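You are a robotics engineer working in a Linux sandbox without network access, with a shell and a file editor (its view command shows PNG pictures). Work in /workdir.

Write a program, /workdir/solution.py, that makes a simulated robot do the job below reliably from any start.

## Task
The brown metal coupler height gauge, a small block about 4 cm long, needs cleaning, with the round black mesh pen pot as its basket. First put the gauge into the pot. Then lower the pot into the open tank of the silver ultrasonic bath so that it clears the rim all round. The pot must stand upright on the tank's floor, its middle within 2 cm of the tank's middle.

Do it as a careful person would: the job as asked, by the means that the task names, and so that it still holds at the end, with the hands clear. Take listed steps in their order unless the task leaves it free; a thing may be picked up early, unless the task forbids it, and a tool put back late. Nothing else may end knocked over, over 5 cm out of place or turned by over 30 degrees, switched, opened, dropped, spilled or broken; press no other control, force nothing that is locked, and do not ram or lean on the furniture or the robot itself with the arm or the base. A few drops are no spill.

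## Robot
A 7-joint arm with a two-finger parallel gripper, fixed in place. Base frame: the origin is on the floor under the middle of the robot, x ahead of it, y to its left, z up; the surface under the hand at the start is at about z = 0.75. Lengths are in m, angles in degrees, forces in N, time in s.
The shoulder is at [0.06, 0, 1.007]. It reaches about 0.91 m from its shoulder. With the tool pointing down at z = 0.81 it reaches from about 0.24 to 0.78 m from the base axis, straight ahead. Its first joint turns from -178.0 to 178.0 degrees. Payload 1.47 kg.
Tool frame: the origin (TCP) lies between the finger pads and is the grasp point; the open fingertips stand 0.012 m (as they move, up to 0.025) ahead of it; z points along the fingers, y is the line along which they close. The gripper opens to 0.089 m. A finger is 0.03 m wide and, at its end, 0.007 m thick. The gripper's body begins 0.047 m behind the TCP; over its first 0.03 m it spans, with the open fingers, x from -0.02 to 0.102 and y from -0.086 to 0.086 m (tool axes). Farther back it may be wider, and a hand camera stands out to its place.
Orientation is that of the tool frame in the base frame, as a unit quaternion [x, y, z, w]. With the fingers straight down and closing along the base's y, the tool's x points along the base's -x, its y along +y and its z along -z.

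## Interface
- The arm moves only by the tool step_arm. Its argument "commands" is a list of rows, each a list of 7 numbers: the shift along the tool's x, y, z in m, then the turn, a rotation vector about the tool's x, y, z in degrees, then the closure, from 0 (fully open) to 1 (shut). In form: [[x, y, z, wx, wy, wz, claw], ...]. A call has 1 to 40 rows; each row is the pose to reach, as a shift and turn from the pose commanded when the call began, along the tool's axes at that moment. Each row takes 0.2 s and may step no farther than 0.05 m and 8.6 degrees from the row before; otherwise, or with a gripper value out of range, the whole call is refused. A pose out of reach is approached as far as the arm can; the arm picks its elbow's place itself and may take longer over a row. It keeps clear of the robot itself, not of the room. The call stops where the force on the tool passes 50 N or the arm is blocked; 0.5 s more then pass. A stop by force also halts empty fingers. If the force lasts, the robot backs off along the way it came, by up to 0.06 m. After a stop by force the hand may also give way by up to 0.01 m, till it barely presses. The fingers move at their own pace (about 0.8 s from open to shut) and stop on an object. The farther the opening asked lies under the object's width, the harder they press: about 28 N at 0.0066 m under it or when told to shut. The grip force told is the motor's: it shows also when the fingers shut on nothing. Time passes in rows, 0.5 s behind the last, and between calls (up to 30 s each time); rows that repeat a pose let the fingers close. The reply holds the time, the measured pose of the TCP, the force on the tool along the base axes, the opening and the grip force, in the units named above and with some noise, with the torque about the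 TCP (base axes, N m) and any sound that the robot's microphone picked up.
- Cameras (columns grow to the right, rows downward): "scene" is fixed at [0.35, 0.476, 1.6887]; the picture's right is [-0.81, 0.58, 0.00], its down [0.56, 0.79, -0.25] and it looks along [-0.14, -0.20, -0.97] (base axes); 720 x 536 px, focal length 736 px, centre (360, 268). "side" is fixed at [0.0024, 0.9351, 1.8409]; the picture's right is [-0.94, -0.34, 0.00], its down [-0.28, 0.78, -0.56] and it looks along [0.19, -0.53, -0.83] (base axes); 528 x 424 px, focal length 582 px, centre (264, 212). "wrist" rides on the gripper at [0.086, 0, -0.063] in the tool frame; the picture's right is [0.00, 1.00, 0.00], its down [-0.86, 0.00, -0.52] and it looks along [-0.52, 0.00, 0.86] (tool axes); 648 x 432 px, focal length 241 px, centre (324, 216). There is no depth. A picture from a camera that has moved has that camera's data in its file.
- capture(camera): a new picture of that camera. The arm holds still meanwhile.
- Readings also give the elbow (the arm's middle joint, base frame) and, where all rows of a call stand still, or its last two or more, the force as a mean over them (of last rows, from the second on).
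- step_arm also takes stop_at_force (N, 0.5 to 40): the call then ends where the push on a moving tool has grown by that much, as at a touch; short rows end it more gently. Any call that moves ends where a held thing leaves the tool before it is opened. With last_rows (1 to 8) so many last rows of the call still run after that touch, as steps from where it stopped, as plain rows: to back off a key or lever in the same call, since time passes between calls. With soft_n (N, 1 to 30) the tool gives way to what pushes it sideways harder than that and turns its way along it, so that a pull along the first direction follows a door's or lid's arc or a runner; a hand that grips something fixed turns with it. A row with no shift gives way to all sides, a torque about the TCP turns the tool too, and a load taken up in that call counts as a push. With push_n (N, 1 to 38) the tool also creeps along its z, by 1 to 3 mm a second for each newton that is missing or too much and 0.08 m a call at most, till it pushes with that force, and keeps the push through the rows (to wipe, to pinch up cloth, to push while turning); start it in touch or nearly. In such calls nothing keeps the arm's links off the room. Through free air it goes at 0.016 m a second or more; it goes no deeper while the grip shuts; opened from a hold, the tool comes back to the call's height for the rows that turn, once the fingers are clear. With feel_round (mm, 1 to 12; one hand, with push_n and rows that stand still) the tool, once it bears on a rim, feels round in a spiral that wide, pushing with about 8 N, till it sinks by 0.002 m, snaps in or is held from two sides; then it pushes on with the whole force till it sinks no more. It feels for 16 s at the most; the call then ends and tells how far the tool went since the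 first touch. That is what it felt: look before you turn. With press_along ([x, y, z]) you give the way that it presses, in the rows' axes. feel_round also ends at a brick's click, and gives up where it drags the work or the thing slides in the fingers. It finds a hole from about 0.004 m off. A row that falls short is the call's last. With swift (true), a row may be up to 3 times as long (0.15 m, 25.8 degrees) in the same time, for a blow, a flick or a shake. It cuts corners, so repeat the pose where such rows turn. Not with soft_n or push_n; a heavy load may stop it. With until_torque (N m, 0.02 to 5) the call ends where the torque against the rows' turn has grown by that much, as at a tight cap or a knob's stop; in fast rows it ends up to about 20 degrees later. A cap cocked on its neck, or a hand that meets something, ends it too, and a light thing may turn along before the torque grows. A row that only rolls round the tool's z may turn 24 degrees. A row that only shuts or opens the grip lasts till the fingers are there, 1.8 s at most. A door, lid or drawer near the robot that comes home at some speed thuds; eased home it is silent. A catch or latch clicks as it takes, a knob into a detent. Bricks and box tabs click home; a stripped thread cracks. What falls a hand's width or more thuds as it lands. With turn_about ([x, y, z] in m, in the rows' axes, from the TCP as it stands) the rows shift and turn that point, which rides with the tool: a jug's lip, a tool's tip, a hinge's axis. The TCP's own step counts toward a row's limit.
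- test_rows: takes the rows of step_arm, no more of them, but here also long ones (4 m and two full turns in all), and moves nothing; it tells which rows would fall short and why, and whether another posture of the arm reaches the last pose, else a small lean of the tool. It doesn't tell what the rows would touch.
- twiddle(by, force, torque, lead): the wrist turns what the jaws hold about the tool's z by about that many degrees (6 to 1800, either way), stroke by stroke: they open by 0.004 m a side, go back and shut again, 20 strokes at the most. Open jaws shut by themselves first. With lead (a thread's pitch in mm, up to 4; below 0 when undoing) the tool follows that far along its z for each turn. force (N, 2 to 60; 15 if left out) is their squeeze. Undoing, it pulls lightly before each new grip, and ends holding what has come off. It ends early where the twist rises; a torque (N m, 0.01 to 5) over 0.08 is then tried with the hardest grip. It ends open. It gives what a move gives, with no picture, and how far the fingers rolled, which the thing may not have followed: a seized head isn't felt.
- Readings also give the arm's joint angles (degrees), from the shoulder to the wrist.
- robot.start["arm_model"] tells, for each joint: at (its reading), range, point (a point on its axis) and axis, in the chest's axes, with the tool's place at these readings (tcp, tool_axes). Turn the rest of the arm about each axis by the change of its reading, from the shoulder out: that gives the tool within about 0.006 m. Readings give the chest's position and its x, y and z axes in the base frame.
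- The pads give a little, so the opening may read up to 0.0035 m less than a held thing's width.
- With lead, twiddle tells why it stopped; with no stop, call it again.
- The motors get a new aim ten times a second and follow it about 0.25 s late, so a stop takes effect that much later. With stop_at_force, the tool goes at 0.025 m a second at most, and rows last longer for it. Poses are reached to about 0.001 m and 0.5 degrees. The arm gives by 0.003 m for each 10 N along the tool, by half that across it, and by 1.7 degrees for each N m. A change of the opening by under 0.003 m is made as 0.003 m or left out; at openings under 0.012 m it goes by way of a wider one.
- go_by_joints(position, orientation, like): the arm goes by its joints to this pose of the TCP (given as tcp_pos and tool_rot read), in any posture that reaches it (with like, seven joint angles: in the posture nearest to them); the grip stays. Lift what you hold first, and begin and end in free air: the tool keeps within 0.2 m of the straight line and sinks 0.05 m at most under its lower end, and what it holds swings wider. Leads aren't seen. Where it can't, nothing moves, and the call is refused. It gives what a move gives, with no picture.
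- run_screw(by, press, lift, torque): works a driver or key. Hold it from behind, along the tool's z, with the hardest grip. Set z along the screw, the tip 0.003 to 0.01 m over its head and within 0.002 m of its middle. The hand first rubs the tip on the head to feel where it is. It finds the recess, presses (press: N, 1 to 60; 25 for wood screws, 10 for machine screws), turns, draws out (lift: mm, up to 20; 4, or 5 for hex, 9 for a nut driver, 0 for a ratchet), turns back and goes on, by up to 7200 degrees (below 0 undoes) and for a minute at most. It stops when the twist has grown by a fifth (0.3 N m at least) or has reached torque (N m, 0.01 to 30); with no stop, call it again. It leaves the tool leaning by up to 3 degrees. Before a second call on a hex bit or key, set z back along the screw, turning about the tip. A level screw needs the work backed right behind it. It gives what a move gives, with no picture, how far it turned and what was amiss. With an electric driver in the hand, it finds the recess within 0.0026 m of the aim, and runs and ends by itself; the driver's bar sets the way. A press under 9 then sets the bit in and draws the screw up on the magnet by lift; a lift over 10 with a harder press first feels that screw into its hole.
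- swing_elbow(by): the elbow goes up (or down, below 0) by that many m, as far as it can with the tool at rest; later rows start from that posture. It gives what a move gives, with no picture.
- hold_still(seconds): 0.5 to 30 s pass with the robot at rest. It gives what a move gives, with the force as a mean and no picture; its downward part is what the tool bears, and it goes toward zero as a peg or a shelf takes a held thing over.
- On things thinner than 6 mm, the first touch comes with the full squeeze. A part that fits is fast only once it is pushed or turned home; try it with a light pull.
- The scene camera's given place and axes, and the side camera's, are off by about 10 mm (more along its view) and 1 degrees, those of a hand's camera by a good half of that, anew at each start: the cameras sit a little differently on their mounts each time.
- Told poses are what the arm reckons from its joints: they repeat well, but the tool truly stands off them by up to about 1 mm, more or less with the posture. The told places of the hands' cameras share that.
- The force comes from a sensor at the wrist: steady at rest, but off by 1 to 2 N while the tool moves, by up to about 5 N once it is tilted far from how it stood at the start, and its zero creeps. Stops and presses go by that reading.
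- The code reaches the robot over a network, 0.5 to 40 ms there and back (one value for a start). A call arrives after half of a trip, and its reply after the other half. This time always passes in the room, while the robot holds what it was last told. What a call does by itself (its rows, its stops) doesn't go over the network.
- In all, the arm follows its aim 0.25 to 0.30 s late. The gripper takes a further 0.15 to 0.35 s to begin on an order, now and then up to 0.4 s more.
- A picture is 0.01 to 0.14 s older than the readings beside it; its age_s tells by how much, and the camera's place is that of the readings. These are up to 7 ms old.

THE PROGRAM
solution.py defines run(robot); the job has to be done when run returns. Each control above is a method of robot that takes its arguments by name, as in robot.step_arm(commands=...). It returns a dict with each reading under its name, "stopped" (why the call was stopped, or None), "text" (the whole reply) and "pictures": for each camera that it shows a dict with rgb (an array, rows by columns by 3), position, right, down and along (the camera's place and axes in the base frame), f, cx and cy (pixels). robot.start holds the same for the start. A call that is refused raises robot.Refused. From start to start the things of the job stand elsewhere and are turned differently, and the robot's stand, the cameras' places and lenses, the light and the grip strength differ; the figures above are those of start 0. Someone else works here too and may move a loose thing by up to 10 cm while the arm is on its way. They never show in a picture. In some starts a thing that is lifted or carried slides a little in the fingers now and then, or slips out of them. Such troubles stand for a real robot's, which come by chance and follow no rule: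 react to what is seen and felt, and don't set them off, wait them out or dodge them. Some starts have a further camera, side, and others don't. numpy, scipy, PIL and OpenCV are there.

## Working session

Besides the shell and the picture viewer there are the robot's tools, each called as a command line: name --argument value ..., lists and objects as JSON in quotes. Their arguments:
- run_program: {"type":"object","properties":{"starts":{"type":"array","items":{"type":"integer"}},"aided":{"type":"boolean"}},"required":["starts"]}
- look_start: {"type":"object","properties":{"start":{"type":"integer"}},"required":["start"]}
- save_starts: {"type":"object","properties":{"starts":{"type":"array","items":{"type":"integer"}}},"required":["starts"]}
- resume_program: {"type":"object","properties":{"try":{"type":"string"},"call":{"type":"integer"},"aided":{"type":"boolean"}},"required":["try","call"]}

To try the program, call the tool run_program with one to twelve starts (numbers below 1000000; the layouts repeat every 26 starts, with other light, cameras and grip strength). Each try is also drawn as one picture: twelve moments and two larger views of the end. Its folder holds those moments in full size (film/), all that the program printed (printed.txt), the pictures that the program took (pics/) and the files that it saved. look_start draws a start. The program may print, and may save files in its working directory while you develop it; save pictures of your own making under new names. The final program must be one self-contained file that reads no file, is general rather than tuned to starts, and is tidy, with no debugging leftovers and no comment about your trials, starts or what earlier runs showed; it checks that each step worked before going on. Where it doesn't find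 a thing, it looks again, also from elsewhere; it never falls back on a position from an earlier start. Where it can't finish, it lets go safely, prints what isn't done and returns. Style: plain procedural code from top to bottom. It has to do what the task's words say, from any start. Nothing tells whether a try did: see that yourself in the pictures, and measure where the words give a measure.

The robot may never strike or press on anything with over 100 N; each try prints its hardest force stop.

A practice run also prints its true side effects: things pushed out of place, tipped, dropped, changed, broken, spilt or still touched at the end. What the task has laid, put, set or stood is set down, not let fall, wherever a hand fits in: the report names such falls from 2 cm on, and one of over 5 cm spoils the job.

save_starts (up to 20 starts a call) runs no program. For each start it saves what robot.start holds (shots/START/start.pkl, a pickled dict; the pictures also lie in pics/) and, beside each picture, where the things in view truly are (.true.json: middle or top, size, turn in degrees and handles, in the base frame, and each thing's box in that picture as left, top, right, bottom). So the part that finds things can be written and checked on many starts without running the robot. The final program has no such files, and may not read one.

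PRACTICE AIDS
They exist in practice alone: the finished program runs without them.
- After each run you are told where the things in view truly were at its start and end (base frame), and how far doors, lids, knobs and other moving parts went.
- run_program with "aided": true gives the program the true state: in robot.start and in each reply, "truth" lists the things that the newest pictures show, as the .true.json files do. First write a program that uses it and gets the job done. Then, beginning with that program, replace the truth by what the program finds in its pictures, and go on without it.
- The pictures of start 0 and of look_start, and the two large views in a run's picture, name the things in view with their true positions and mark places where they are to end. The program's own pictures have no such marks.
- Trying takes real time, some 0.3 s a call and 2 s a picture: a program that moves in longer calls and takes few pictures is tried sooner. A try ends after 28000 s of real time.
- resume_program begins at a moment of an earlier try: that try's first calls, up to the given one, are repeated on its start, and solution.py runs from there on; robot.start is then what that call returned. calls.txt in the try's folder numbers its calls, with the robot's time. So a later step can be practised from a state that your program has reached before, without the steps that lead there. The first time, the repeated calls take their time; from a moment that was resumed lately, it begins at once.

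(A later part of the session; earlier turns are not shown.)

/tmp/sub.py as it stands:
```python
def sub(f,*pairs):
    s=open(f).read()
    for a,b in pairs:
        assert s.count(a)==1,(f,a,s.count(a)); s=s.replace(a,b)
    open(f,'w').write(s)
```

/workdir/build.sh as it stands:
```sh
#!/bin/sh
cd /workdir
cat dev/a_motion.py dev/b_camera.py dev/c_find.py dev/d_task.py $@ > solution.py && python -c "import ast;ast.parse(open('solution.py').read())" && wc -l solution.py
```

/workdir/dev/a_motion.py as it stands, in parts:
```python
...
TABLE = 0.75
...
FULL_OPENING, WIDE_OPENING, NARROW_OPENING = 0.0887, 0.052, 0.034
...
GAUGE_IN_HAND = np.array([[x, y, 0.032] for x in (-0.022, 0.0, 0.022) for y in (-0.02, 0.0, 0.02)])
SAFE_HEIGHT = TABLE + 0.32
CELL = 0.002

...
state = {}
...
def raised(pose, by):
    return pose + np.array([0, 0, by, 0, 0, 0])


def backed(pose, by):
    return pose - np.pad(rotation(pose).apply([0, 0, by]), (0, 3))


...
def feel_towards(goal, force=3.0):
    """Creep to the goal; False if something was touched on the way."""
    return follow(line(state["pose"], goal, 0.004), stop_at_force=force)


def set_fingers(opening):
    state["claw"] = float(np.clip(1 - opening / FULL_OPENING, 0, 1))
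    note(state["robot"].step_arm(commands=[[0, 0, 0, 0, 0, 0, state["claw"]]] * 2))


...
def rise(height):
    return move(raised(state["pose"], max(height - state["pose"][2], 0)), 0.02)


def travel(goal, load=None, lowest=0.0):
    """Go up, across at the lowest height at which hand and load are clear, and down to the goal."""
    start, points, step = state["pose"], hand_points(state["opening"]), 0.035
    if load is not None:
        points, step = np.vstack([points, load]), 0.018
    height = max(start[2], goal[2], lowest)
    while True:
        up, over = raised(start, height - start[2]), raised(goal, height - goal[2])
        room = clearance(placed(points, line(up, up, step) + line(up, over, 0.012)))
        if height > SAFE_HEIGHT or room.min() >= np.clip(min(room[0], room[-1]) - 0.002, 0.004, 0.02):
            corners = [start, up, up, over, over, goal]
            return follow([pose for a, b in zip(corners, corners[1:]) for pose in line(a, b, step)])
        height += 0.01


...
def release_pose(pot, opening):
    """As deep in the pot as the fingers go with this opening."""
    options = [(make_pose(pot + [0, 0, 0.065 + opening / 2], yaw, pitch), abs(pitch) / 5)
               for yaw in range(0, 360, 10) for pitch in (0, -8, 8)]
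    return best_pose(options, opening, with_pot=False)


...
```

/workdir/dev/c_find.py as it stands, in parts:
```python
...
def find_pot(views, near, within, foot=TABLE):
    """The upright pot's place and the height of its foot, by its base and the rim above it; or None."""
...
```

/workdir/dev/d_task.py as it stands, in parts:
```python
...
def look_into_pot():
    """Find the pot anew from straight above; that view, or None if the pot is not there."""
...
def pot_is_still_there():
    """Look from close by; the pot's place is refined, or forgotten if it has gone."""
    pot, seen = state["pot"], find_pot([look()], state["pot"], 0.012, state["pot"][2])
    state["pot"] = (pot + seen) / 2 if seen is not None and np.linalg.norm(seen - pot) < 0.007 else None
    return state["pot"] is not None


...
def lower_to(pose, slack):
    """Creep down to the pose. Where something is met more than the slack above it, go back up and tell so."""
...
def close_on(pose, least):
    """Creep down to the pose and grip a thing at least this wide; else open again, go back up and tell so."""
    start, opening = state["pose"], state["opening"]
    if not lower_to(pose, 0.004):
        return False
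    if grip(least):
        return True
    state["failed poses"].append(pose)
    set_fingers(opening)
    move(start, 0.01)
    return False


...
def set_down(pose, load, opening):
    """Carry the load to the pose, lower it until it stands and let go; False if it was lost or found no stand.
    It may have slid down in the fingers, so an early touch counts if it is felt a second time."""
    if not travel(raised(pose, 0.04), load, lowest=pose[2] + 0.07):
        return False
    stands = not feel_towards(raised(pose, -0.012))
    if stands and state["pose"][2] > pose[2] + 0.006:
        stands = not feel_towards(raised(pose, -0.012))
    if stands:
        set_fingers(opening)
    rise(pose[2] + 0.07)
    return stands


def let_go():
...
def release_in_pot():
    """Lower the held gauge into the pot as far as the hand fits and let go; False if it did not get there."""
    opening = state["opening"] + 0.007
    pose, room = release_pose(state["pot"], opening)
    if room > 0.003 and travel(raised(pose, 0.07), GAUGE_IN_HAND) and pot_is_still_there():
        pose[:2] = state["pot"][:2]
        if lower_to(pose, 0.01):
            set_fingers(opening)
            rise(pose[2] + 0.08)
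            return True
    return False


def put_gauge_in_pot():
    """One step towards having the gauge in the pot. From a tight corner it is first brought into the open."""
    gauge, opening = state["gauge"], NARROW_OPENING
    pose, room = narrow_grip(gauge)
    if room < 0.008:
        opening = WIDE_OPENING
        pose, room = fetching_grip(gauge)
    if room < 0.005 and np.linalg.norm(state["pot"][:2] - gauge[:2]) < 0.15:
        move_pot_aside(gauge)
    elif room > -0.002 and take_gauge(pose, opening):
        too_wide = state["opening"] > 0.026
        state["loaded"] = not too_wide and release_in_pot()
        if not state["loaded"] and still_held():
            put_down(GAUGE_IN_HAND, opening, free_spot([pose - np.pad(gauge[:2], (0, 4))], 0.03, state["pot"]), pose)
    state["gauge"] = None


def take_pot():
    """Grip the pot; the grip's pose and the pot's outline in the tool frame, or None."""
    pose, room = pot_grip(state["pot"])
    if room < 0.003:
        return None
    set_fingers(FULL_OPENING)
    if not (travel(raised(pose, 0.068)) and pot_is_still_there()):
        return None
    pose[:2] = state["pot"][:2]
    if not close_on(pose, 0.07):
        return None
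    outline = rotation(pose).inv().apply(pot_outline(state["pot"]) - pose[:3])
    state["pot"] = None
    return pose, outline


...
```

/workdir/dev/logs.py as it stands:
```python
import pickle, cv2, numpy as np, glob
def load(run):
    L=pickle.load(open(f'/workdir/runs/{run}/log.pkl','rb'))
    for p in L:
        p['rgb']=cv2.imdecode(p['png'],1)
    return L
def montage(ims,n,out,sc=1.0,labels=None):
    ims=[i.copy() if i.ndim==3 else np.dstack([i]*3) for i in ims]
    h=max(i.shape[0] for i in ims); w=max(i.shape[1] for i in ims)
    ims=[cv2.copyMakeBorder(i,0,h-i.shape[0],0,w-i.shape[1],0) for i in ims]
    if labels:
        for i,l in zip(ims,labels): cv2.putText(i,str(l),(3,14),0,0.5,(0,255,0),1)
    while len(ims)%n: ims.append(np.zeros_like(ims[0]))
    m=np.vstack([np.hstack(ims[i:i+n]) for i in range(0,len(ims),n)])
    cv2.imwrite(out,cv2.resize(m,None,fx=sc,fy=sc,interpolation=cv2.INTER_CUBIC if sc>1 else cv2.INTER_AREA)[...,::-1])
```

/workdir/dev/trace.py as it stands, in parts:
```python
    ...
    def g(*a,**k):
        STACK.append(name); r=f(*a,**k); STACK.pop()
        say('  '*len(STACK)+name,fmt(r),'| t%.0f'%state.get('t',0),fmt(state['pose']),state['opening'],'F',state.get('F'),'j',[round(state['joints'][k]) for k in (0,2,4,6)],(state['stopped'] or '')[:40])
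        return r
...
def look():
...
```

```bash
cd /workdir; cut -c1-170 runs/028_start61/trace.txt | grep -v -E "find_b|lower_to True" | sed -n 33,46p; python - <<'E'
exec(open('/workdir/dev/lib.py').read())
last=None
for i,p in enumerate(load('028_start59')):
    b=p['truth']['bath']; k=(tuple(b['top']),b['yaw'])
    if k!=last: print(i,p['tag'],k,p['truth']['pen pot']['centre'],p['truth']['pen pot'].get('tilt')); last=k
print([ (i,p['tag']) for i,p in enumerate(load('028_start59')) if p['tag']!='survey'])
E
cut -c1-170 runs/028_start59/trace.txt | grep -A14 "fallen_grip" | head -18
```

```text
      grip True | t75 [0.245, 0.564, 0.872, -98.611, -1.223, -5.438] 0.0102 F 11.6 j [51, 28, -17, 1] 
   STOP stopped in row 2: the force on the tool changed by as much as was asked; the commanded pose now lies [0.245, 0.564, 0.872, -98.611, -1.223, -5.438] [-0.1, -0.3, 0
    let_go None | t77 [0.245, 0.564, 0.872, -98.611, -1.223, -5.438] 0.0218 F 0.1 j [51, 28, -17, 1] 
  put_down None | t77 [0.245, 0.564, 0.872, -98.611, -1.223, -5.438] 0.0218 F 0.1 j [51, 28, -17, 1] 
put_gauge_in_pot None | t77 [0.245, 0.564, 0.872, -98.611, -1.223, -5.438] 0.0218 F 0.1 j [51, 28, -17, 1] 
  find_pot [0.262, 0.567, 0.75] | t101 [0.27, 0.439, 1.1, -169.559, 0.114, 0.01] 0.0336 F 0.0 j [53, 12, 0, 54] 
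  find_gauge None | t101 [0.27, 0.439, 1.1, -169.559, 0.114, 0.01] 0.0336 F 0.0 j [53, 12, 0, 54] 
locate True | t101 [0.27, 0.439, 1.1, -169.559, 0.114, 0.01] 0.0336 F 0.0 j [53, 12, 0, 54] 
  travel True | t111 [0.197, 0.549, 0.944, -165.162, 14.353, 3.724] 0.0336 F 0.0 j [67, 15, -21, 78] 
      truth g [0.248, 0.583, 0.76] 64.0 180 p [0.262, 0.566, 0.799] 0
  find_pot [0.263, 0.567, 0.75] | t111 [0.197, 0.549, 0.944, -165.162, 14.353, 3.724] 0.0336 F 0.0 j [67, 15, -21, 78] 
look_into_pot {..} | t111 [0.197, 0.549, 0.944, -165.162, 14.353, 3.724] 0.0336 F 0.0 j [67, 15, -21, 78] 
pot_holds_gauge True | t111 [0.197, 0.549, 0.944, -165.162, 14.353, 3.724] 0.0336 F 0.0 j [67, 15, -21, 78] 
    pot_grip ([0.263, 0.567, 0.827, 0.0, 0.0, 0.0],0.032) | t111 [0.197, 0.549, 0.944, -165.162, 14.353, 3.724] 0.0336 F 0.0 j [67, 15, -21, 78] 
0 survey ((0.447, 0.415, 0.81), -90.0) [0.291, 0.345, 0.799] 0
29 pot_is_still_there ((0.449, 0.414, 0.81), -89.0) [0.291, 0.345, 0.799] 0
[(6, 'look_into_pot'), (7, 'gauge_is_still_there'), (8, 'gauge_is_still_there'), (9, 'look_into_pot'), (16, 'gauge_is_still_there'), (17, 'gauge_is_still_there'), (18, 'look_into_pot'), (25, 'gauge_is_still_there'), (26, 'gauge_is_still_there'), (27, 'pot_is_still_there'), (28, 'look_into_pot'), (29, 'pot_is_still_there'), (48, 'look_into_pot'), (55, 'pot_is_still_there'), (56, 'lower_pot_into_tank'), (57, 'look_into_pot')]
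  fallen_grip ([0.283, 0.456, 0.794, -100.457, 19.053, 6.333],0.013) | t220 [0.27, 0.44, 1.1, -169.331, -0.217, -0.135] 0.0338 F 0.1 j [52, 13, 0, 54] 
  travel True | t238 [0.253, 0.446, 0.878, -100.225, 19.318, 6.534] 0.0889 F 0.0 j [53, 18, -31, 15] 
    lower_to True | t243 [0.284, 0.455, 0.794, -100.627, 18.961, 6.006] 0.0889 F 0.0 j [58, 8, -43, 24] 
    grip True | t247 [0.283, 0.456, 0.794, -100.627, 18.961, 6.006] 0.0802 F 12.2 j [58, 8, -43, 24] 
  close_on True | t247 [0.283, 0.456, 0.794, -100.627, 18.961, 6.006] 0.0802 F 12.2 j [58, 8, -43, 24] 
  free_spot [0.27, 0.605, 0.794, -268.281, -2.212, -10.064] | t247 [0.283, 0.456, 0.794, -100.627, 18.961, 6.006] 0.0802 F 12.2 j [58, 8, -43, 24] 
      travel True | t260 [0.27, 0.605, 0.834, -268.21, -2.195, -10.18] 0.0783 F 8.5 j [71, 1, -2, 160] 
   STOP stopped in row 11: the force on the tool changed by as much as was asked; the commanded pose now lie [0.27, 0.605, 0.798, -268.21, -2.115, -10.098] [-0.7, -0.1, 0
    set_down True | t266 [0.27, 0.605, 0.864, -268.21, -2.197, -10.018] 0.0889 F 0.0 j [71, 0, -1, 160] 
  put_down None | t266 [0.27, 0.605, 0.864, -268.21, -2.197, -10.018] 0.0889 F 0.0 j [71, 0, -1, 160] 
stand_pot_up None | t266 [0.27, 0.605, 0.864, -268.21, -2.197, -10.018] 0.0889 F 0.0 j [71, 0, -1, 160] 
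  find_bath [0.448, 0.414, 1.5] | t296 [0.27, 0.441, 1.101, -169.673, -0.104, -0.124] 0.0334 F 0.1 j [52, 13, 0, 55] 
  find_pot None | t296 [0.27, 0.441, 1.101, -169.673, -0.104, -0.124] 0.0334 F 0.1 j [52, 13, 0, 55] 
  find_fallen_pot [0.265, 0.603, -88.0] | t296 [0.27, 0.441, 1.101, -169.673, -0.104, -0.124] 0.0334 F 0.1 j [52, 13, 0, 55] 
  find_bottle [0.464, 0.606] | t296 [0.27, 0.441, 1.101, -169.673, -0.104, -0.124] 0.0334 F 0.1 j [52, 13, 0, 55] 
--
  fallen_grip ([0.266, 0.567, 0.793, -265.346, 6.426, 34.362],0.012) | t296 [0.27, 0.441, 1.101, -169.673, -0.104, -0.124] 0.0334 F 0.1 j [52, 13, 0, 55] 
  travel True | t316 [0.257, 0.516, 0.867, -265.412, 6.538, 34.201] 0.0889 F 0.0 j [50, 24, 42, 115] 
```

```bash
cd /workdir; python - <<'E'
exec(open('/tmp/sub.py').read())
sub('dev/a_motion.py',
('SAFE_HEIGHT = TABLE + 0.32\n','OVER_POT, OVER_BATH, SAFE_HEIGHT = TABLE + 0.143, TABLE + 0.25, TABLE + 0.32\n'),
('''def travel(goal, load=None, lowest=0.0):
''','''def open_fingers(opening):
    """Set the empty fingers, high enough for them to sweep clear of the bath."""
    rise(OVER_BATH)
    set_fingers(opening)


def travel(goal, load=None, lowest=OVER_POT):
'''))
sub('dev/d_task.py',
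('''    """Carry the load to the pose, lower it until it stands and let go; False if it was lost or found no stand.
    It may have slid down in the fingers, so an early touch counts if it is felt a second time."""
    if not travel(raised(pose, 0.04), load, lowest=pose[2] + 0.07):
        return False
    stands = not feel_towards(raised(pose, -0.012))
    if stands and state["pose"][2] > pose[2] + 0.006:
        stands = not feel_towards(raised(pose, -0.012))
    if stands:
        set_fingers(opening)
    rise(pose[2] + 0.07)
    return stands
''','''    """Carry the load to the pose, lower it until it stands and let go; False if it was lost or found no stand.
    It may have slid down in the fingers, so a somewhat early touch counts if it is felt a second time."""
    clear, deepest = max(pose[2] + 0.07, OVER_POT), raised(pose, -0.012)
    if not travel(raised(pose, max(0.04, OVER_POT - pose[2])), load, lowest=clear):
        return False
    stands = not feel_towards(deepest)
    if stands and state["pose"][2] > pose[2] + 0.006:
        stands = state["pose"][2] < pose[2] + 0.045 and not feel_towards(deepest)
    if stands:
        set_fingers(opening)
    rise(clear)
    return stands
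'''),
('''    set_fingers(opening)
    above = raised(backed''','''    open_fingers(opening)
    above = raised(backed'''),
('''    opening = state["opening"] + 0.007
    pose, room = release_pose(state["pot"], opening)
    if room > 0.003 and travel(raised(pose, 0.07), GAUGE_IN_HAND) and pot_is_still_there():
        pose[:2] = state["pot"][:2]
        if lower_to(pose, 0.01):
            set_fingers(opening)
            rise(pose[2] + 0.08)
            return True
    return False
''','''    opening = state["opening"] + 0.007
    for _ in range(2):
        pose, room = release_pose(state["pot"], opening)
        if room < 0.003 or not travel(raised(pose, 0.07), GAUGE_IN_HAND):
            break
        if pot_is_still_there():
            pose[:2] = state["pot"][:2]
            if not lower_to(pose, 0.01):
                break
            set_fingers(opening)
            rise(pose[2] + 0.08)
            return True
        if look_into_pot() is None:
            break
    return False
'''),
('''    """Look from close by; the pot's place is refined, or forgotten if it has gone."""
    pot, seen = state["pot"], find_pot([look()], state["pot"], 0.012, state["pot"][2])
    state["pot"] = (pot + seen) / 2 if seen is not None and np.linalg.norm(seen - pot) < 0.007 else None
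    return state["pot"] is not None
''','''    """Look from close by, and refine the pot's place if so."""
    seen = find_pot([look()], state["pot"], 0.012, state["pot"][2])
    if seen is None or np.linalg.norm(seen - state["pot"]) > 0.007:
        return False
    state["pot"] = (state["pot"] + seen) / 2
    return True
'''),
('''    gauge, opening = state["gauge"], NARROW_OPENING
''','''    gauge, pot, opening = state["gauge"], state["pot"], NARROW_OPENING
'''),
('np.linalg.norm(state["pot"][:2] - gauge[:2]) < 0.15','np.linalg.norm(pot[:2] - gauge[:2]) < 0.15'),
('0.03, state["pot"]), pose)','0.03, pot), pose)'),
('''    set_fingers(FULL_OPENING)
    if not (travel(raised(pose, 0.068))''','''    open_fingers(FULL_OPENING)
    if not (travel(raised(pose, 0.068))'''),
('''    set_fingers(FULL_OPENING)
    if not travel(backed(pose, 0.09), lowest=TABLE + 0.17):''','''    open_fingers(FULL_OPENING)
    if not travel(backed(pose, 0.09)):'''))
E
./build.sh dev/trace.py; grep -n -E "capture" runs/028_start61/calls.txt | sed -n 7,11p; sed -n 24,34p runs/028_start61/calls.txt
```

```text
1055 solution.py
16:16 31.3 s capture
19:19 37.2 s capture
21:21 41.4 s capture
27:27 54.9 s capture
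43:43 85.7 s capture
24 47.7 s step_arm
25 53.3 s step_arm
26 54.8 s step_arm
27 54.9 s capture
28 56.2 s step_arm
29 57.7 s step_arm
30 63.3 s step_arm
31 64.6 s step_arm
32 66.5 s step_arm
33 69.9 s step_arm
34 71.0 s step_arm
```

```bash
cd /workdir; python - <<'E'
exec(open('/tmp/sub.py').read())
sub('dev/d_task.py',('''    if not (travel(raised(pose, 0.068)) and pot_is_still_there()):
        return None
''','''    if not (travel(raised(pose, 0.068)) and pot_is_still_there()):
        state["failed poses"].append(pose)
        return None
'''))
E
./build.sh dev/trace.py
cat > dev/summ.py <<'E'
import sys,glob,pickle,re,numpy as np
for d in sorted(glob.glob(f'/workdir/runs/{sys.argv[1]}_*'),key=lambda r:int(r.split('start')[1])):
    T=open(d+'/trace.txt').read(); L=pickle.load(open(d+'/log.pkl','rb'))
    first={}; moved={}
    for p in L:
        for k,t in (p['truth'] or {}).items():
            c=t.get('centre') or t.get('top')
            if k in('brown height gauge','pen pot') or 'wheelset' in k or 'axle' in k or c is None: continue
            e=np.linalg.norm(np.array(c)-first.setdefault(k,np.array(c)))
            if e>0.0011: moved[k]=round(max(e,moved.get(k,0)),3)
    ev=[]
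    for l in T.splitlines():
        m=re.match(r'\s*(\w+) (False|None)',l)
        if m and m[1] in('travel','lower_to','pot_is_still_there','gauge_is_still_there','look_into_pot','set_down','locate','let_go','stand_pot_up','move_pot_aside','free_spot'): ev.append(m[1])
        if 'STOP' in l and 'left the tool' in l: ev.append('SLIP')
        if 'STOP' in l and ('limit' in l or 'block' in l): ev.append('FORCE')
        if 'SHORT' in l: ev.append('SHORT')
    print(d.split('/')[-1],moved,' '.join(ev).replace('SLIP travel','SLIP').replace('_is_still_there','_gone'))
E
python dev/summ.py 028
```

```text
1056 solution.py
028_start52 {} 
028_start53 {} 
028_start54 {} SLIP SLIP SLIP SLIP
028_start55 {} SLIP SLIP stand_pot_up stand_pot_up SLIP
028_start56 {} gauge_gone SLIP
028_start57 {} 
028_start58 {} SLIP SLIP lower_to
028_start59 {'bath': np.float64(0.002), 'ultrasonic bath': np.float64(0.002), 'ultrasonic bath timer knob': np.float64(0.004), 'ultrasonic bath power button': np.float64(0.005)} SLIP SLIP lower_to SLIP stand_pot_up stand_pot_up
028_start60 {} 
028_start61 {} pot_gone travel set_down FORCE travel set_down let_go
028_start62 {} 
028_start63 {} 
```

run_program --starts '[61,59,64,65,66,67,68,69]' --aided true

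```text
start 61: the program ran to its end; ended at 106 s after 49 calls; force stops 0; side effects: none; picture: runs/029_start61/film.png
truly, at the start (base frame, m): brown height gauge middle [0.246, 0.559, 0.756], turned -98.0 degrees; pen pot middle [0.291, 0.475, 0.799], turned 79.0 degrees; bath top [0.447, 0.515, 0.81], turned -90.0 degrees; ultrasonic bath power button middle [0.357, 0.42, 0.776], slid to -0.0 (shut 0.0, open 0.002); ultrasonic bath middle [0.447, 0.515, 0.84], turned -90.0 degrees; ultrasonic bath timer knob middle [0.351, 0.481, 0.782], turned to 0.0 degrees (shut 0.0, open 270.0); flat wagon middle [0.16, 0.47, 0.772], turned -90.0 degrees
truly, at the end (base frame, m): brown height gauge middle [0.436, 0.518, 0.82], turned -7.0 degrees; pen pot middle [0.445, 0.515, 0.859], turned 79.0 degrees; bath top [0.447, 0.515, 0.81], turned -90.0 degrees; ultrasonic bath middle [0.447, 0.515, 0.84], turned -90.0 degrees; ultrasonic bath timer knob middle [0.351, 0.481, 0.782], turned to 0.0 degrees (shut 0.0, open 270.0); ultrasonic bath power button middle [0.357, 0.42, 0.776], slid to -0.0 (shut 0.0, open 0.002); ultrasonic bath plug middle [0.627, 0.64, 0.86], turned -90.0 degrees; wash bottle middle [0.479, 0.705, 0.855], turned 180.0 degrees; ultrasonic bath cord middle [0.589, 0.634, 0.774]; throttle plug middle [0.627, 0.75, 0.86], turned -90.0 degrees; flat wagon middle [0.16, 0.47, 0.772], turned -90.0 degrees; goods van middle [0.16, 0.62, 0.787], turned -90.0 degrees; throttle cord middle [0.425, 0.791, 0.761]
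truly, parts that move: ultrasonic bath power button slides from 0 (shut) to 2 (open) mm: -0 at the start, -0 to -0 on the way, -0 at the end; ultrasonic bath timer knob turns from 0 (shut) to 270 (open) degrees: 0 at the start, 0 to 0 on the way, 0 at the end; throttle power key slides from 0 (shut) to 2 (open) mm: -0 at the start, -0 to -0 on the way, -0 at the end; label printer power button slides from 0 (shut) to 2 (open) mm: -0 at the start, -0 to -0 on the way, -0 at the end; direction slider slides from 0 (shut) to 18 (open) mm: 18 at the start, 18 to 18 on the way, 18 at the end
Done: the gauge is in the pot, and the pot stands in the middle of the tank.

start 59: the program ran to its end; ended at 156 s after 72 calls; force stops 0; side effects: none; picture: runs/029_start59/film.png
truly, at the start (base frame, m): brown height gauge middle [0.258, 0.547, 0.756], turned -61.0 degrees; pen pot middle [0.291, 0.345, 0.799], turned 153.0 degrees; bath top [0.447, 0.415, 0.81], turned -90.0 degrees; ultrasonic bath timer knob middle [0.351, 0.381, 0.782], turned to 0.0 degrees (shut 0.0, open 270.0); ultrasonic bath middle [0.447, 0.415, 0.84], turned -90.0 degrees; flat wagon middle [0.16, 0.37, 0.772], turned -90.0 degrees; goods van middle [0.16, 0.52, 0.787], turned -90.0 degrees; wheelset middle [0.084, 0.415, 0.768], turned -59.0 degrees; wheelset middle [0.094, 0.474, 0.768], turned -102.0 degrees; wheelset middle [0.086, 0.492, 0.768], turned -86.0 degrees; wash bottle middle [0.479, 0.605, 0.855], turned 180.0 degrees
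truly, at the end (base frame, m): brown height gauge middle [0.439, 0.414, 0.82], turned 42.0 degrees; pen pot middle [0.444, 0.415, 0.859], turned 159.0 degrees; bath top [0.447, 0.415, 0.81], turned -90.0 degrees; ultrasonic bath middle [0.447, 0.415, 0.84], turned -90.0 degrees; ultrasonic bath timer knob middle [0.351, 0.381, 0.782], turned to 0.0 degrees (shut 0.0, open 270.0); ultrasonic bath plug middle [0.627, 0.54, 0.86], turned -90.0 degrees; wash bottle middle [0.479, 0.605, 0.855], turned 180.0 degrees; ultrasonic bath cord middle [0.589, 0.534, 0.774]; throttle plug middle [0.627, 0.65, 0.86], turned -90.0 degrees; flat wagon middle [0.16, 0.37, 0.772], turned -90.0 degrees; goods van middle [0.16, 0.52, 0.787], turned -90.0 degrees; throttle cord middle [0.425, 0.691, 0.761]
truly, parts that move: ultrasonic bath timer knob turns from 0 (shut) to 270 (open) degrees: 0 at the start, 0 to 0 on the way, 0 at the end; throttle power key slides from 0 (shut) to 2 (open) mm: -0 at the start, -0 to -0 on the way, -0 at the end; direction slider slides from 0 (shut) to 18 (open) mm: 18 at the start, 18 to 18 on the way, 18 at the end; label printer power button slides from 0 (shut) to 2 (open) mm: -0 at the start, -0 to -0 on the way, -0 at the end; ultrasonic bath power button slides from 0 (shut) to 2 (open) mm: -0 at the start, -0 to -0 on the way, -0 at the end; speed knob turns from 0 (shut) to 270 (open) degrees: 0 at the start, 0 to 0 on the way, 0 at the end; open wagon axle turns from 0 (shut) to 360 (open) degrees: -0 at the start, -0 to -0 on the way, -0 at the end
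Done: the gauge is in the pot, and the pot stands in the middle of the tank.

start 64: the program ran to its end; ended at 114 s after 51 calls; force stops 0; side effects: none; picture: runs/029_start64/film.png
truly, at the start (base frame, m): brown height gauge middle [0.398, 0.669, 0.756], turned 148.0 degrees; pen pot middle [0.34, 0.396, 0.799], turned 169.0 degrees; bath top [0.497, 0.465, 0.81], turned -90.0 degrees; track rubber middle [-0.08, 0.46, 0.76], turned -75.0 degrees; wheelset middle [0.134, 0.465, 0.768], turned -59.0 degrees; wheelset middle [0.136, 0.542, 0.768], turned -86.0 degrees; wheelset middle [0.144, 0.524, 0.768], turned -102.0 degrees; open wagon middle [0.06, 0.68, 0.785], turned -90.0 degrees
truly, at the end (base frame, m): brown height gauge middle [0.483, 0.461, 0.82], turned -146.0 degrees; pen pot middle [0.496, 0.463, 0.859], turned 167.0 degrees; bath top [0.497, 0.465, 0.81], turned -90.0 degrees; ultrasonic bath middle [0.497, 0.465, 0.84], turned -90.0 degrees; ultrasonic bath timer knob middle [0.401, 0.431, 0.782], turned to 0.0 degrees (shut 0.0, open 270.0); ultrasonic bath power button middle [0.407, 0.37, 0.776], slid to -0.0 (shut 0.0, open 0.002); ultrasonic bath plug middle [0.677, 0.59, 0.86], turned -90.0 degrees; wash bottle middle [0.529, 0.655, 0.855], turned 180.0 degrees; ultrasonic bath cord middle [0.639, 0.584, 0.774]; flat wagon middle [0.21, 0.42, 0.772], turned -90.0 degrees; goods van middle [0.21, 0.57, 0.787], turned -90.0 degrees; throttle cord middle [0.475, 0.741, 0.761]
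truly, parts that move: ultrasonic bath timer knob turns from 0 (shut) to 270 (open) degrees: 0 at the start, 0 to 0 on the way, 0 at the end; ultrasonic bath power button slides from 0 (shut) to 2 (open) mm: -0 at the start, -0 to -0 on the way, -0 at the end; throttle power key slides from 0 (shut) to 2 (open) mm: -0 at the start, -0 to -0 on the way, -0 at the end; direction slider slides from 0 (shut) to 18 (open) mm: 18 at the start, 18 to 18 on the way, 18 at the end; label printer power button slides from 0 (shut) to 2 (open) mm: -0 at the start, -0 to -0 on the way, -0 at the end; speed knob turns from 0 (shut) to 270 (open) degrees: 0 at the start, 0 to 0 on the way, 0 at the end
Done: the gauge is in the pot, and the pot stands in the middle of the tank.

start 65: the program ran to its end; ended at 158 s after 76 calls; force stops 0; side effects: none; picture: runs/029_start65/film.png
truly, at the start (base frame, m): brown height gauge middle [0.248, 0.553, 0.756], turned -109.0 degrees; pen pot middle [0.255, 0.371, 0.799], turned -7.0 degrees; bath top [0.447, 0.465, 0.81], turned -90.0 degrees
truly, at the end (base frame, m): brown height gauge middle [0.444, 0.465, 0.82], turned -92.0 degrees; pen pot middle [0.446, 0.466, 0.859], turned -7.0 degrees; bath top [0.447, 0.465, 0.81], turned -90.0 degrees; ultrasonic bath middle [0.447, 0.465, 0.84], turned -90.0 degrees; ultrasonic bath timer knob middle [0.351, 0.431, 0.782], turned to 0.0 degrees (shut 0.0, open 270.0); ultrasonic bath plug middle [0.627, 0.59, 0.86], turned -90.0 degrees; wash bottle middle [0.479, 0.655, 0.855], turned 180.0 degrees; ultrasonic bath cord middle [0.589, 0.584, 0.774]; throttle plug middle [0.627, 0.7, 0.86], turned -90.0 degrees; flat wagon middle [0.16, 0.42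, 0.772], turned -90.0 degrees; goods van middle [0.16, 0.57, 0.787], turned -90.0 degrees; throttle cord middle [0.425, 0.741, 0.761]
truly, parts that move: ultrasonic bath timer knob turns from 0 (shut) to 270 (open) degrees: 0 at the start, 0 to 0 on the way, 0 at the end; ultrasonic bath power button slides from 0 (shut) to 2 (open) mm: -0 at the start, -0 to -0 on the way, -0 at the end; label printer power button slides from 0 (shut) to 2 (open) mm: -0 at the start, -0 to -0 on the way, -0 at the end; throttle power key slides from 0 (shut) to 2 (open) mm: -0 at the start, -0 to -0 on the way, -0 at the end; direction slider slides from 0 (shut) to 18 (open) mm: 18 at the start, 18 to 18 on the way, 18 at the end; open wagon axle turns from 0 (shut) to 360 (open) degrees: -0 at the start, -0 to -0 on the way, -0 at the end
Done: the gauge is in the pot, and the pot stands in the middle of the tank.

start 66: the program ran to its end; ended at 270 s after 129 calls; force stops 0; side effects: none; picture: runs/029_start66/film.png
truly, at the start (base frame, m): brown height gauge middle [0.265, 0.559, 0.756], turned 114.0 degrees; pen pot middle [0.253, 0.376, 0.799], turned -168.0 degrees; bath top [0.447, 0.465, 0.81], turned -90.0 degrees; wheelset middle [0.084, 0.465, 0.768], turned -59.0 degrees; wheelset middle [0.086, 0.542, 0.768], turned -86.0 degrees; wheelset middle [0.094, 0.524, 0.768], turned -102.0 degrees; track rubber middle [-0.13, 0.46, 0.76], turned -75.0 degrees; open wagon middle [0.01, 0.68, 0.785], turned -90.0 degrees; goods van middle [0.16, 0.57, 0.787], turned -90.0 degrees; flat wagon middle [0.16, 0.42, 0.772], turned -90.0 degrees; direction slider middle [0.101, 0.76, 0.815], slid to 0.018 (shut 0.0, open 0.018); throttle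 power key middle [0.141, 0.77, 0.81], slid to -0.0 (shut 0.0, open 0.002)
truly, at the end (base frame, m): brown height gauge middle [0.441, 0.465, 0.82], turned -27.0 degrees; pen pot middle [0.446, 0.464, 0.859], turned -165.0 degrees; bath top [0.447, 0.465, 0.81], turned -90.0 degrees; ultrasonic bath middle [0.447, 0.465, 0.84], turned -90.0 degrees; ultrasonic bath timer knob middle [0.351, 0.431, 0.782], turned to 0.0 degrees (shut 0.0, open 270.0); ultrasonic bath plug middle [0.627, 0.59, 0.86], turned -90.0 degrees; wash bottle middle [0.479, 0.655, 0.855], turned 180.0 degrees; ultrasonic bath cord middle [0.589, 0.584, 0.774]; throttle plug middle [0.627, 0.7, 0.86], turned -90.0 degrees; flat wagon middle [0.16, 0.42, 0.772], turned -90.0 degrees; goods van middle [0.16, 0.57, 0.787], turned -90.0 degrees; throttle cord middle [0.425, 0.741, 0.761]
truly, parts that move: direction slider slides from 0 (shut) to 18 (open) mm: 18 at the start, 18 to 18 on the way, 18 at the end; throttle power key slides from 0 (shut) to 2 (open) mm: -0 at the start, -0 to -0 on the way, -0 at the end; ultrasonic bath timer knob turns from 0 (shut) to 270 (open) degrees: 0 at the start, 0 to 0 on the way, 0 at the end; ultrasonic bath power button slides from 0 (shut) to 2 (open) mm: -0 at the start, -0 to -0 on the way, -0 at the end; label printer power button slides from 0 (shut) to 2 (open) mm: -0 at the start, -0 to -0 on the way, -0 at the end; flat wagon axle turns from 0 (shut) to 360 (open) degrees: -0 at the start, -0 to -0 on the way, -0 at the end; open wagon axle turns from 0 (shut) to 360 (open) degrees: -0 at the start, -0 to -0 on the way, -0 at the end
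slip at [0.277, 0.466, 0.982, -39.701, 5.27, -3.975] ['put_gauge_in_pot']
slip at [0.275, 0.494, 0.848, -16.325, -0.243, -0.081] ['put_gauge_in_pot']
Done: the gauge is in the pot, and the pot stands in the middle of the tank.

start 67: the program ran to its end; ended at 102 s after 50 calls; force stops 0; side effects: none; picture: runs/029_start67/film.png
truly, at the start (base frame, m): brown height gauge middle [0.327, 0.584, 0.756], turned -5.0 degrees; pen pot middle [0.247, 0.463, 0.799], turned 113.0 degrees; bath top [0.447, 0.465, 0.81], turned -90.0 degrees; wheelset middle [0.084, 0.465, 0.768], turned -59.0 degrees; wheelset middle [0.094, 0.524, 0.768], turned -102.0 degrees; wheelset middle [0.086, 0.542, 0.768], turned -86.0 degrees; goods van middle [0.16, 0.57, 0.787], turned -90.0 degrees; flat wagon middle [0.16, 0.42, 0.772], turned -90.0 degrees; open wagon middle [0.01, 0.68, 0.785], turned -90.0 degrees; track rubber middle [-0.13, 0.46, 0.76], turned -75.0 degrees; direction slider middle [0.101, 0.76, 0.815], slid to 0.018 (shut 0.0, open 0.018)
truly, at the end (base frame, m): brown height gauge middle [0.436, 0.469, 0.82], turned -21.0 degrees; pen pot middle [0.447, 0.466, 0.859], turned 113.0 degrees; bath top [0.447, 0.465, 0.81], turned -90.0 degrees; ultrasonic bath middle [0.447, 0.465, 0.84], turned -90.0 degrees; ultrasonic bath timer knob middle [0.351, 0.431, 0.782], turned to 0.0 degrees (shut 0.0, open 270.0); ultrasonic bath power button middle [0.357, 0.37, 0.776], slid to -0.0 (shut 0.0, open 0.002); ultrasonic bath plug middle [0.627, 0.59, 0.86], turned -90.0 degrees; wash bottle middle [0.479, 0.655, 0.855], turned 180.0 degrees; ultrasonic bath cord middle [0.589, 0.584, 0.774]; flat wagon middle [0.16, 0.42, 0.772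], turned -90.0 degrees; goods van middle [0.16, 0.57, 0.787], turned -90.0 degrees; throttle cord middle [0.425, 0.741, 0.761]; wheelset middle [0.084, 0.465, 0.768], turned -59.0 degrees
truly, parts that move: direction slider slides from 0 (shut) to 18 (open) mm: 18 at the start, 18 to 18 on the way, 18 at the end; ultrasonic bath timer knob turns from 0 (shut) to 270 (open) degrees: 0 at the start, 0 to 0 on the way, 0 at the end; ultrasonic bath power button slides from 0 (shut) to 2 (open) mm: -0 at the start, -0 to -0 on the way, -0 at the end; label printer power button slides from 0 (shut) to 2 (open) mm: -0 at the start, -0 to -0 on the way, -0 at the end; throttle power key slides from 0 (shut) to 2 (open) mm: -0 at the start, -0 to -0 on the way, -0 at the end
Done: the gauge is in the pot, and the pot stands in the middle of the tank.

start 68: the program ran to its end; ended at 334 s after 164 calls; force stops 0; side effects: none; picture: runs/029_start68/film.png
truly, at the start (base frame, m): brown height gauge middle [0.32, 0.696, 0.756], turned 162.0 degrees; pen pot middle [0.273, 0.44, 0.799], turned -73.0 degrees; bath top [0.464, 0.496, 0.81], turned -100.0 degrees; wheelset middle [0.084, 0.515, 0.768], turned -59.0 degrees; wheelset middle [0.094, 0.574, 0.768], turned -102.0 degrees; goods van middle [0.16, 0.62, 0.787], turned -90.0 degrees; wheelset middle [0.086, 0.592, 0.768], turned -86.0 degrees; flat wagon middle [0.16, 0.47, 0.772], turned -90.0 degrees; open wagon middle [0.01, 0.73, 0.785], turned -90.0 degrees; track rubber middle [-0.13, 0.51, 0.76], turned -75.0 degrees; direction slider middle [0.101, 0.81, 0.815], slid to 0.018 (shut 0.0, open 0.018); throttle power key middle [0.141, 0.82, 0.81], slid to -0.0 (shut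 0.0, open 0.002)
truly, at the end (base frame, m): brown height gauge middle [0.461, 0.494, 0.82], turned 177.0 degrees; pen pot middle [0.462, 0.495, 0.859], turned -79.0 degrees; bath top [0.464, 0.496, 0.81], turned -100.0 degrees; ultrasonic bath middle [0.464, 0.496, 0.84], turned -100.0 degrees; ultrasonic bath timer knob middle [0.363, 0.479, 0.782], turned to 0.0 degrees (shut 0.0, open 270.0); ultrasonic bath power button middle [0.359, 0.418, 0.776], slid to -0.0 (shut 0.0, open 0.002); ultrasonic bath plug middle [0.627, 0.64, 0.86], turned -90.0 degrees; ultrasonic bath cord middle [0.605, 0.618, 0.774]; wash bottle middle [0.479, 0.705, 0.855], turned 180.0 degrees; throttle plug middle [0.627, 0.75, 0.86], turned -90.0 degrees; flat wagon middle [0.16, 0.47, 0.772], turned -90.0 degrees; goods van middle [0.16, 0.62, 0.787], turned -90.0 degrees; throttle cord middle [0.425, 0.791, 0.761]
truly, parts that move: direction slider slides from 0 (shut) to 18 (open) mm: 18 at the start, 18 to 18 on the way, 18 at the end; throttle power key slides from 0 (shut) to 2 (open) mm: -0 at the start, -0 to -0 on the way, -0 at the end; ultrasonic bath power button slides from 0 (shut) to 2 (open) mm: -0 at the start, -0 to -0 on the way, -0 at the end; ultrasonic bath timer knob turns from 0 (shut) to 270 (open) degrees: 0 at the start, 0 to 0 on the way, 0 at the end; label printer power button slides from 0 (shut) to 2 (open) mm: -0 at the start, -0 to -0 on the way, -0 at the end; speed knob turns from 0 (shut) to 270 (open) degrees: 0 at the start, 0 to 0 on the way, 0 at the end; open wagon axle turns from 0 (shut) to 360 (open) degrees: -0 at the start, -0 to -0 on the way, -0 at the end; flat wagon axle turns from 0 (shut) to 360 (open) degrees: -0 at the start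, -0 to -0 on the way, -0 at the end
slip at [0.237, 0.691, 0.856, -132.971, -0.156, 0.932] ['put_gauge_in_pot']
slip at [0.27, 0.466, 0.894, -133.844, 0.843, 0.359] ['put_gauge_in_pot']
Done: the gauge is in the pot, and the pot stands in the middle of the tank.

start 69: the program ran to its end; ended at 108 s after 50 calls; force stops 0; side effects: none; picture: runs/029_start69/film.png
truly, at the start (base frame, m): brown height gauge middle [0.207, 0.583, 0.756], turned -7.0 degrees; pen pot middle [0.237, 0.501, 0.799], turned -155.0 degrees; bath top [0.397, 0.465, 0.81], turned -90.0 degrees; flat wagon middle [0.11, 0.42, 0.772], turned -90.0 degrees; wheelset middle [0.034, 0.465, 0.768], turned -59.0 degrees; goods van middle [0.11, 0.57, 0.787], turned -90.0 degrees; wheelset middle [0.044, 0.524, 0.768], turned -102.0 degrees; wheelset middle [0.036, 0.542, 0.768], turned -86.0 degrees; ultrasonic bath timer knob middle [0.301, 0.431, 0.782], turned to 0.0 degrees (shut 0.0, open 270.0); ultrasonic bath middle [0.397, 0.465, 0.84], turned -90.0 degrees
truly, at the end (base frame, m): brown height gauge middle [0.408, 0.464, 0.82], turned -163.0 degrees; pen pot middle [0.396, 0.466, 0.859], turned -155.0 degrees; bath top [0.397, 0.465, 0.81], turned -90.0 degrees; ultrasonic bath middle [0.397, 0.465, 0.84], turned -90.0 degrees; ultrasonic bath timer knob middle [0.301, 0.431, 0.782], turned to 0.0 degrees (shut 0.0, open 270.0); ultrasonic bath plug middle [0.577, 0.59, 0.86], turned -90.0 degrees; wash bottle middle [0.429, 0.655, 0.855], turned 180.0 degrees; ultrasonic bath cord middle [0.539, 0.584, 0.774]; throttle plug middle [0.577, 0.7, 0.86], turned -90.0 degrees; flat wagon middle [0.11, 0.42, 0.772], turned -90.0 degrees; goods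 van middle [0.11, 0.57, 0.787], turned -90.0 degrees; throttle cord middle [0.374, 0.741, 0.761]
truly, parts that move: ultrasonic bath timer knob turns from 0 (shut) to 270 (open) degrees: 0 at the start, 0 to 0 on the way, 0 at the end; ultrasonic bath power button slides from 0 (shut) to 2 (open) mm: -0 at the start, -0 to -0 on the way, -0 at the end; label printer power button slides from 0 (shut) to 2 (open) mm: -0 at the start, -0 to -0 on the way, -0 at the end; throttle power key slides from 0 (shut) to 2 (open) mm: -0 at the start, -0 to -0 on the way, -0 at the end; direction slider slides from 0 (shut) to 18 (open) mm: 18 at the start, 18 to 18 on the way, 18 at the end; speed knob turns from 0 (shut) to 270 (open) degrees: 0 at the start, 0 to 0 on the way, 0 at the end
Done: the gauge is in the pot, and the pot stands in the middle of the tank.
```

```bash
cd /workdir; python dev/summ.py 029; cut -c1-150 runs/029_start66/trace.txt | grep -E "STOP|truth|_grip|^[a-z]| grip" | head -24; echo; cut -c1-150 runs/029_start68/trace.txt | grep -E "STOP|truth|_grip|^put| grip" | head -50
```

```text
029_start59 {} gauge_gone
029_start61 {} 
029_start64 {} 
029_start65 {} 
029_start66 {} gauge_gone SLIP SLIP
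029_start67 {} 
029_start68 {} gauge_gone SLIP SLIP
029_start69 {} 
locate True | t21 [0.27, 0.44, 1.1, -169.217, 0.331, 0.146] 0.0344 F 0.0 j [53, 12, -1, 54] 
      truth g [0.265, 0.559, 0.756] 114.0 0 p [0.253, 0.376, 0.799] 0
look_into_pot {..} | t33 [0.188, 0.358, 0.946, -165.406, 14.38, 3.463] 0.0344 F 0.1 j [57, 18, -8, 65] 
pot_holds_gauge False | t33 [0.188, 0.358, 0.946, -165.406, 14.38, 3.463] 0.0344 F 0.1 j [57, 18, -8, 65] 
  narrow_grip ([0.265, 0.555, 0.779, -245.0, 0.0, 0.0],0.028) | t33 [0.188, 0.358, 0.946, -165.406, 14.38, 3.463] 0.0344 F 0.1 j [57, 18, -8, 65] 
      truth g [0.265, 0.559, 0.756] 114.0 0 p [0.253, 0.376, 0.799] 0
      truth g [0.325, 0.631, 0.756] 132.0 0 p [0.253, 0.376, 0.799] 0
put_gauge_in_pot None | t45 [0.265, 0.555, 0.825, -244.995, 0.026, 0.255] 0.0344 F 0.1 j [57, 15, -10, 141] 
      truth g [0.325, 0.631, 0.756] 132.0 0 p [0.253, 0.376, 0.799] 0
look_into_pot {..} | t48 [0.221, 0.432, 0.945, -239.906, 7.423, -12.9] 0.0344 F 0.0 j [58, 17, -13, 140] 
pot_holds_gauge False | t48 [0.221, 0.432, 0.945, -239.906, 7.423, -12.9] 0.0344 F 0.0 j [58, 17, -13, 140] 
locate True | t77 [0.27, 0.44, 1.099, -169.331, 0.249, -0.207] 0.0344 F 0.1 j [60, 5, 0, 54] 
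  narrow_grip ([0.323, 0.629, 0.783, -39.0, 13.989, -11.328],0.018) | t77 [0.27, 0.44, 1.099, -169.331, 0.249, -0.207] 0.0344 F 0.1 j [60, 5, 0, 54] 
      truth g [0.325, 0.631, 0.756] 132.0 0 p [0.253, 0.376, 0.799] 0
      truth g [0.325, 0.631, 0.756] 132.0 0 p [0.253, 0.376, 0.799] 0
      grip True | t105 [0.323, 0.629, 0.784, -38.925, 14.018, -11.788] 0.0099 F 14.5 j [68, 11, -27, -60] 
   STOP stopped in row 23: the held thing left the tool; the commanded pose is now the measured one [0.277, 0.466, 0.982, -39.701, 5.27, -3.975] [0.0,
  grip False | t111 [0.277, 0.466, 0.982, -39.701, 5.377, -4.014] 0.0 F 20.0 j [51, 18, -10, -68] 
put_gauge_in_pot None | t111 [0.277, 0.466, 0.982, -39.701, 5.377, -4.014] 0.0 F 20.0 j [51, 18, -10, -68] 
      truth g [0.278, 0.495, 0.756] -13.0 0 p [0.253, 0.376, 0.799] 0
look_into_pot {..} | t114 [0.299, 0.328, 0.945, -44.955, -10.847, 10.458] 0.0 F 19.9 j [40, 6, 19, -99] 
pot_holds_gauge False | t114 [0.299, 0.328, 0.945, -44.955, -10.847, 10.458] 0.0 F 19.9 j [40, 6, 19, -99] 
locate True | t135 [0.27, 0.44, 1.099, -169.902, 0.353, -0.084] 0.0339 F 0.0 j [61, 4, 0, 55] 
  narrow_grip ([0.275, 0.495, 0.779, -16.0, 0.0, 0.0],0.013) | t135 [0.27, 0.44, 1.099, -169.902, 0.353, -0.084] 0.0339 F 0.0 j [61, 4, 0, 55] 

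      truth g [0.32, 0.696, 0.756] 162.0 0 p [0.273, 0.44, 0.799] 0
  narrow_grip ([0.321, 0.691, 0.78, -17.0, 2.924, 9.563],0.034) | t32 [0.208, 0.422, 0.945, -164.818, 14.48, 3.552] 0.0338 F 0.0 j [73, 2, -17, 71] 
      truth g [0.32, 0.696, 0.756] 162.0 0 p [0.273, 0.44, 0.799] 0
      truth g [0.238, 0.688, 0.756] -132.0 0 p [0.273, 0.44, 0.799] 0
put_gauge_in_pot None | t47 [0.319, 0.688, 0.825, -17.09, 2.732, 9.685] 0.0338 F 0.0 j [62, 13, -12, -89] 
      truth g [0.238, 0.688, 0.756] -132.0 0 p [0.273, 0.44, 0.799] 0
  narrow_grip ([0.237, 0.691, 0.779, -133.0, 0.0, 0.0],0.013) | t72 [0.27, 0.44, 1.1, -169.788, 0.02, -0.228] 0.0338 F 0.0 j [61, 4, 0, 55] 
      truth g [0.238, 0.688, 0.756] -132.0 0 p [0.273, 0.44, 0.799] 0
      truth g [0.238, 0.688, 0.756] -132.0 0 p [0.273, 0.44, 0.799] 0
      grip True | t96 [0.237, 0.691, 0.779, -132.971, 0.059, 0.151] 0.0106 F 11.8 j [73, 6, -6, 31] 
   STOP stopped in row 5: the held thing left the tool; the commanded pose is now the measured one [0.237, 0.691, 0.856, -132.971, -0.156, 0.932] [-0.
  grip False | t99 [0.237, 0.691, 0.856, -132.971, -0.11, 0.827] 0.0 F 22.7 j [73, 7, -6, 30] 
put_gauge_in_pot None | t99 [0.237, 0.691, 0.856, -132.971, -0.11, 0.827] 0.0 F 22.7 j [73, 7, -6, 30] 
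      truth g [0.243, 0.701, 0.756] -171.0 0 p [0.273, 0.44, 0.799] 0
  narrow_grip ([0.244, 0.702, 0.781, -168.0, 5.869, 1.247],0.031) | t129 [0.269, 0.441, 1.1, -169.331, -0.135, 0.217] 0.0338 F 0.0 j [68, -4, 0, 54] 
      truth g [0.243, 0.701, 0.756] -171.0 0 p [0.273, 0.44, 0.799] 0
      truth g [0.243, 0.701, 0.756] -171.0 0 p [0.273, 0.44, 0.799] 0
      grip True | t153 [0.244, 0.701, 0.781, -167.928, 5.539, 1.047] 0.0103 F 12.1 j [77, 0, -6, 67] 
   STOP stopped in row 22: the held thing left the tool; the commanded pose is now the measured one [0.27, 0.466, 0.894, -133.844, 0.843, 0.359] [0.2,
  grip False | t159 [0.27, 0.466, 0.894, -133.844, 0.888, 0.254] 0.0 F 20.2 j [63, 3, -2, 21] 
put_gauge_in_pot None | t159 [0.27, 0.466, 0.894, -133.844, 0.888, 0.254] 0.0 F 20.2 j [63, 3, -2, 21] 
      truth g [0.263, 0.498, 0.756] 173.0 0 p [0.273, 0.44, 0.799] 0
  narrow_grip ([0.263, 0.502, 0.784, -193.5, 15.168, -13.926],-0.014) | t188 [0.27, 0.441, 1.1, -169.673, -0.239, 0.093] 0.0338 F 0.1 j [68, -4, 0, 54
  fetching_grip ([0.265, 0.5, 0.778, -83.5, 2.264, -19.871],0.006) | t188 [0.27, 0.441, 1.1, -169.673, -0.239, 0.093] 0.0338 F 0.1 j [68, -4, 0, 54] 
      truth g [0.263, 0.498, 0.756] 173.0 0 p [0.273, 0.44, 0.799] 0
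      truth g [0.263, 0.498, 0.756] 173.0 0 p [0.273, 0.44, 0.799] 0
      grip True | t215 [0.266, 0.5, 0.779, -83.827, 2.046, -19.788] 0.0357 F 12.3 j [67, 5, -12, -18] 
  grip True | t217 [0.266, 0.5, 0.779, -83.827, 2.046, -19.788] 0.0357 F 12.3 j [67, 5, -12, -18] 
   STOP stopped in row 7: the force on the tool changed by as much as was asked; the commanded pose now lies [0.281, 0.594, 0.78, -83.499, 2.581, -19.
put_gauge_in_pot None | t232 [0.281, 0.594, 0.893, -83.69, 3.52, -16.58] 0.0521 F 0.0 j [71, 5, -12, -22] 
      truth g [0.281, 0.591, 0.756] 169.0 0 p [0.273, 0.44, 0.799] 0
  narrow_grip ([0.284, 0.591, 0.779, -9.0, 0.0, 0.0],0.044) | t257 [0.27, 0.44, 1.099, -169.559, 0.01, -0.114] 0.0338 F 0.0 j [73, -8, 0, 54] 
      truth g [0.281, 0.591, 0.756] 169.0 0 p [0.273, 0.44, 0.799] 0
      truth g [0.281, 0.591, 0.756] 169.0 0 p [0.273, 0.44, 0.799] 0
      grip True | t283 [0.283, 0.591, 0.78, -8.947, -0.246, -0.211] 0.0106 F 11.9 j [67, 3, -3, -100] 
      truth g [0.27, 0.44, 0.87] 170.0 1 p [0.273, 0.44, 0.799] 0
put_gauge_in_pot None | t295 [0.272, 0.44, 0.904, -10.441, 0.042, 0.456] 0.0179 F 0.1 j [60, 4, -1, -105] 
      truth g [0.273, 0.439, 0.76] -178.0 0 p [0.273, 0.44, 0.799] 0
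    pot_grip ([0.274, 0.439, 0.827, -10.25, 0.0, 0.0],0.031) | t299 [0.306, 0.382, 0.945, -59.647, -7.61, 12.842] 0.0179 F 0.1 j [52, -1, 18, -79] 
      truth g [0.273, 0.439, 0.76] -178.0 0 p [0.273, 0.44, 0.799] 0
      grip True | t314 [0.273, 0.439, 0.827, -10.212, 0.0, 0.0] 0.0802 F 14.6 j [62, 2, -1, -105] 
      truth g [0.463, 0.496, 0.981] 176.0 0 p [0.464, 0.496, 1.02] 0
   STOP stopped in row 12: the force on the tool changed by as much as was asked; the commanded pose now lie [0.462, 0.495, 0.889, -9.756, 0.01, 0.114
      truth g [0.461, 0.494, 0.82] 177.0 0 p [0.462, 0.495, 0.859] 0
```

```bash
cd /workdir; cat > dev/p_moved.py <<'E'

_rel=release_in_pot; SPOOF=[1]
def release_in_pot():
    if SPOOF:
        SPOOF.pop(); g=state['gauge']; far=int(round(g[0]*100))%2
        state['pot']=state['pot']+[0,0.16 if far else 0.08,0]; print('spoof far',far)
    return _rel()
E
./build.sh dev/trace.py dev/p_moved.py
```

```text
1063 solution.py
```

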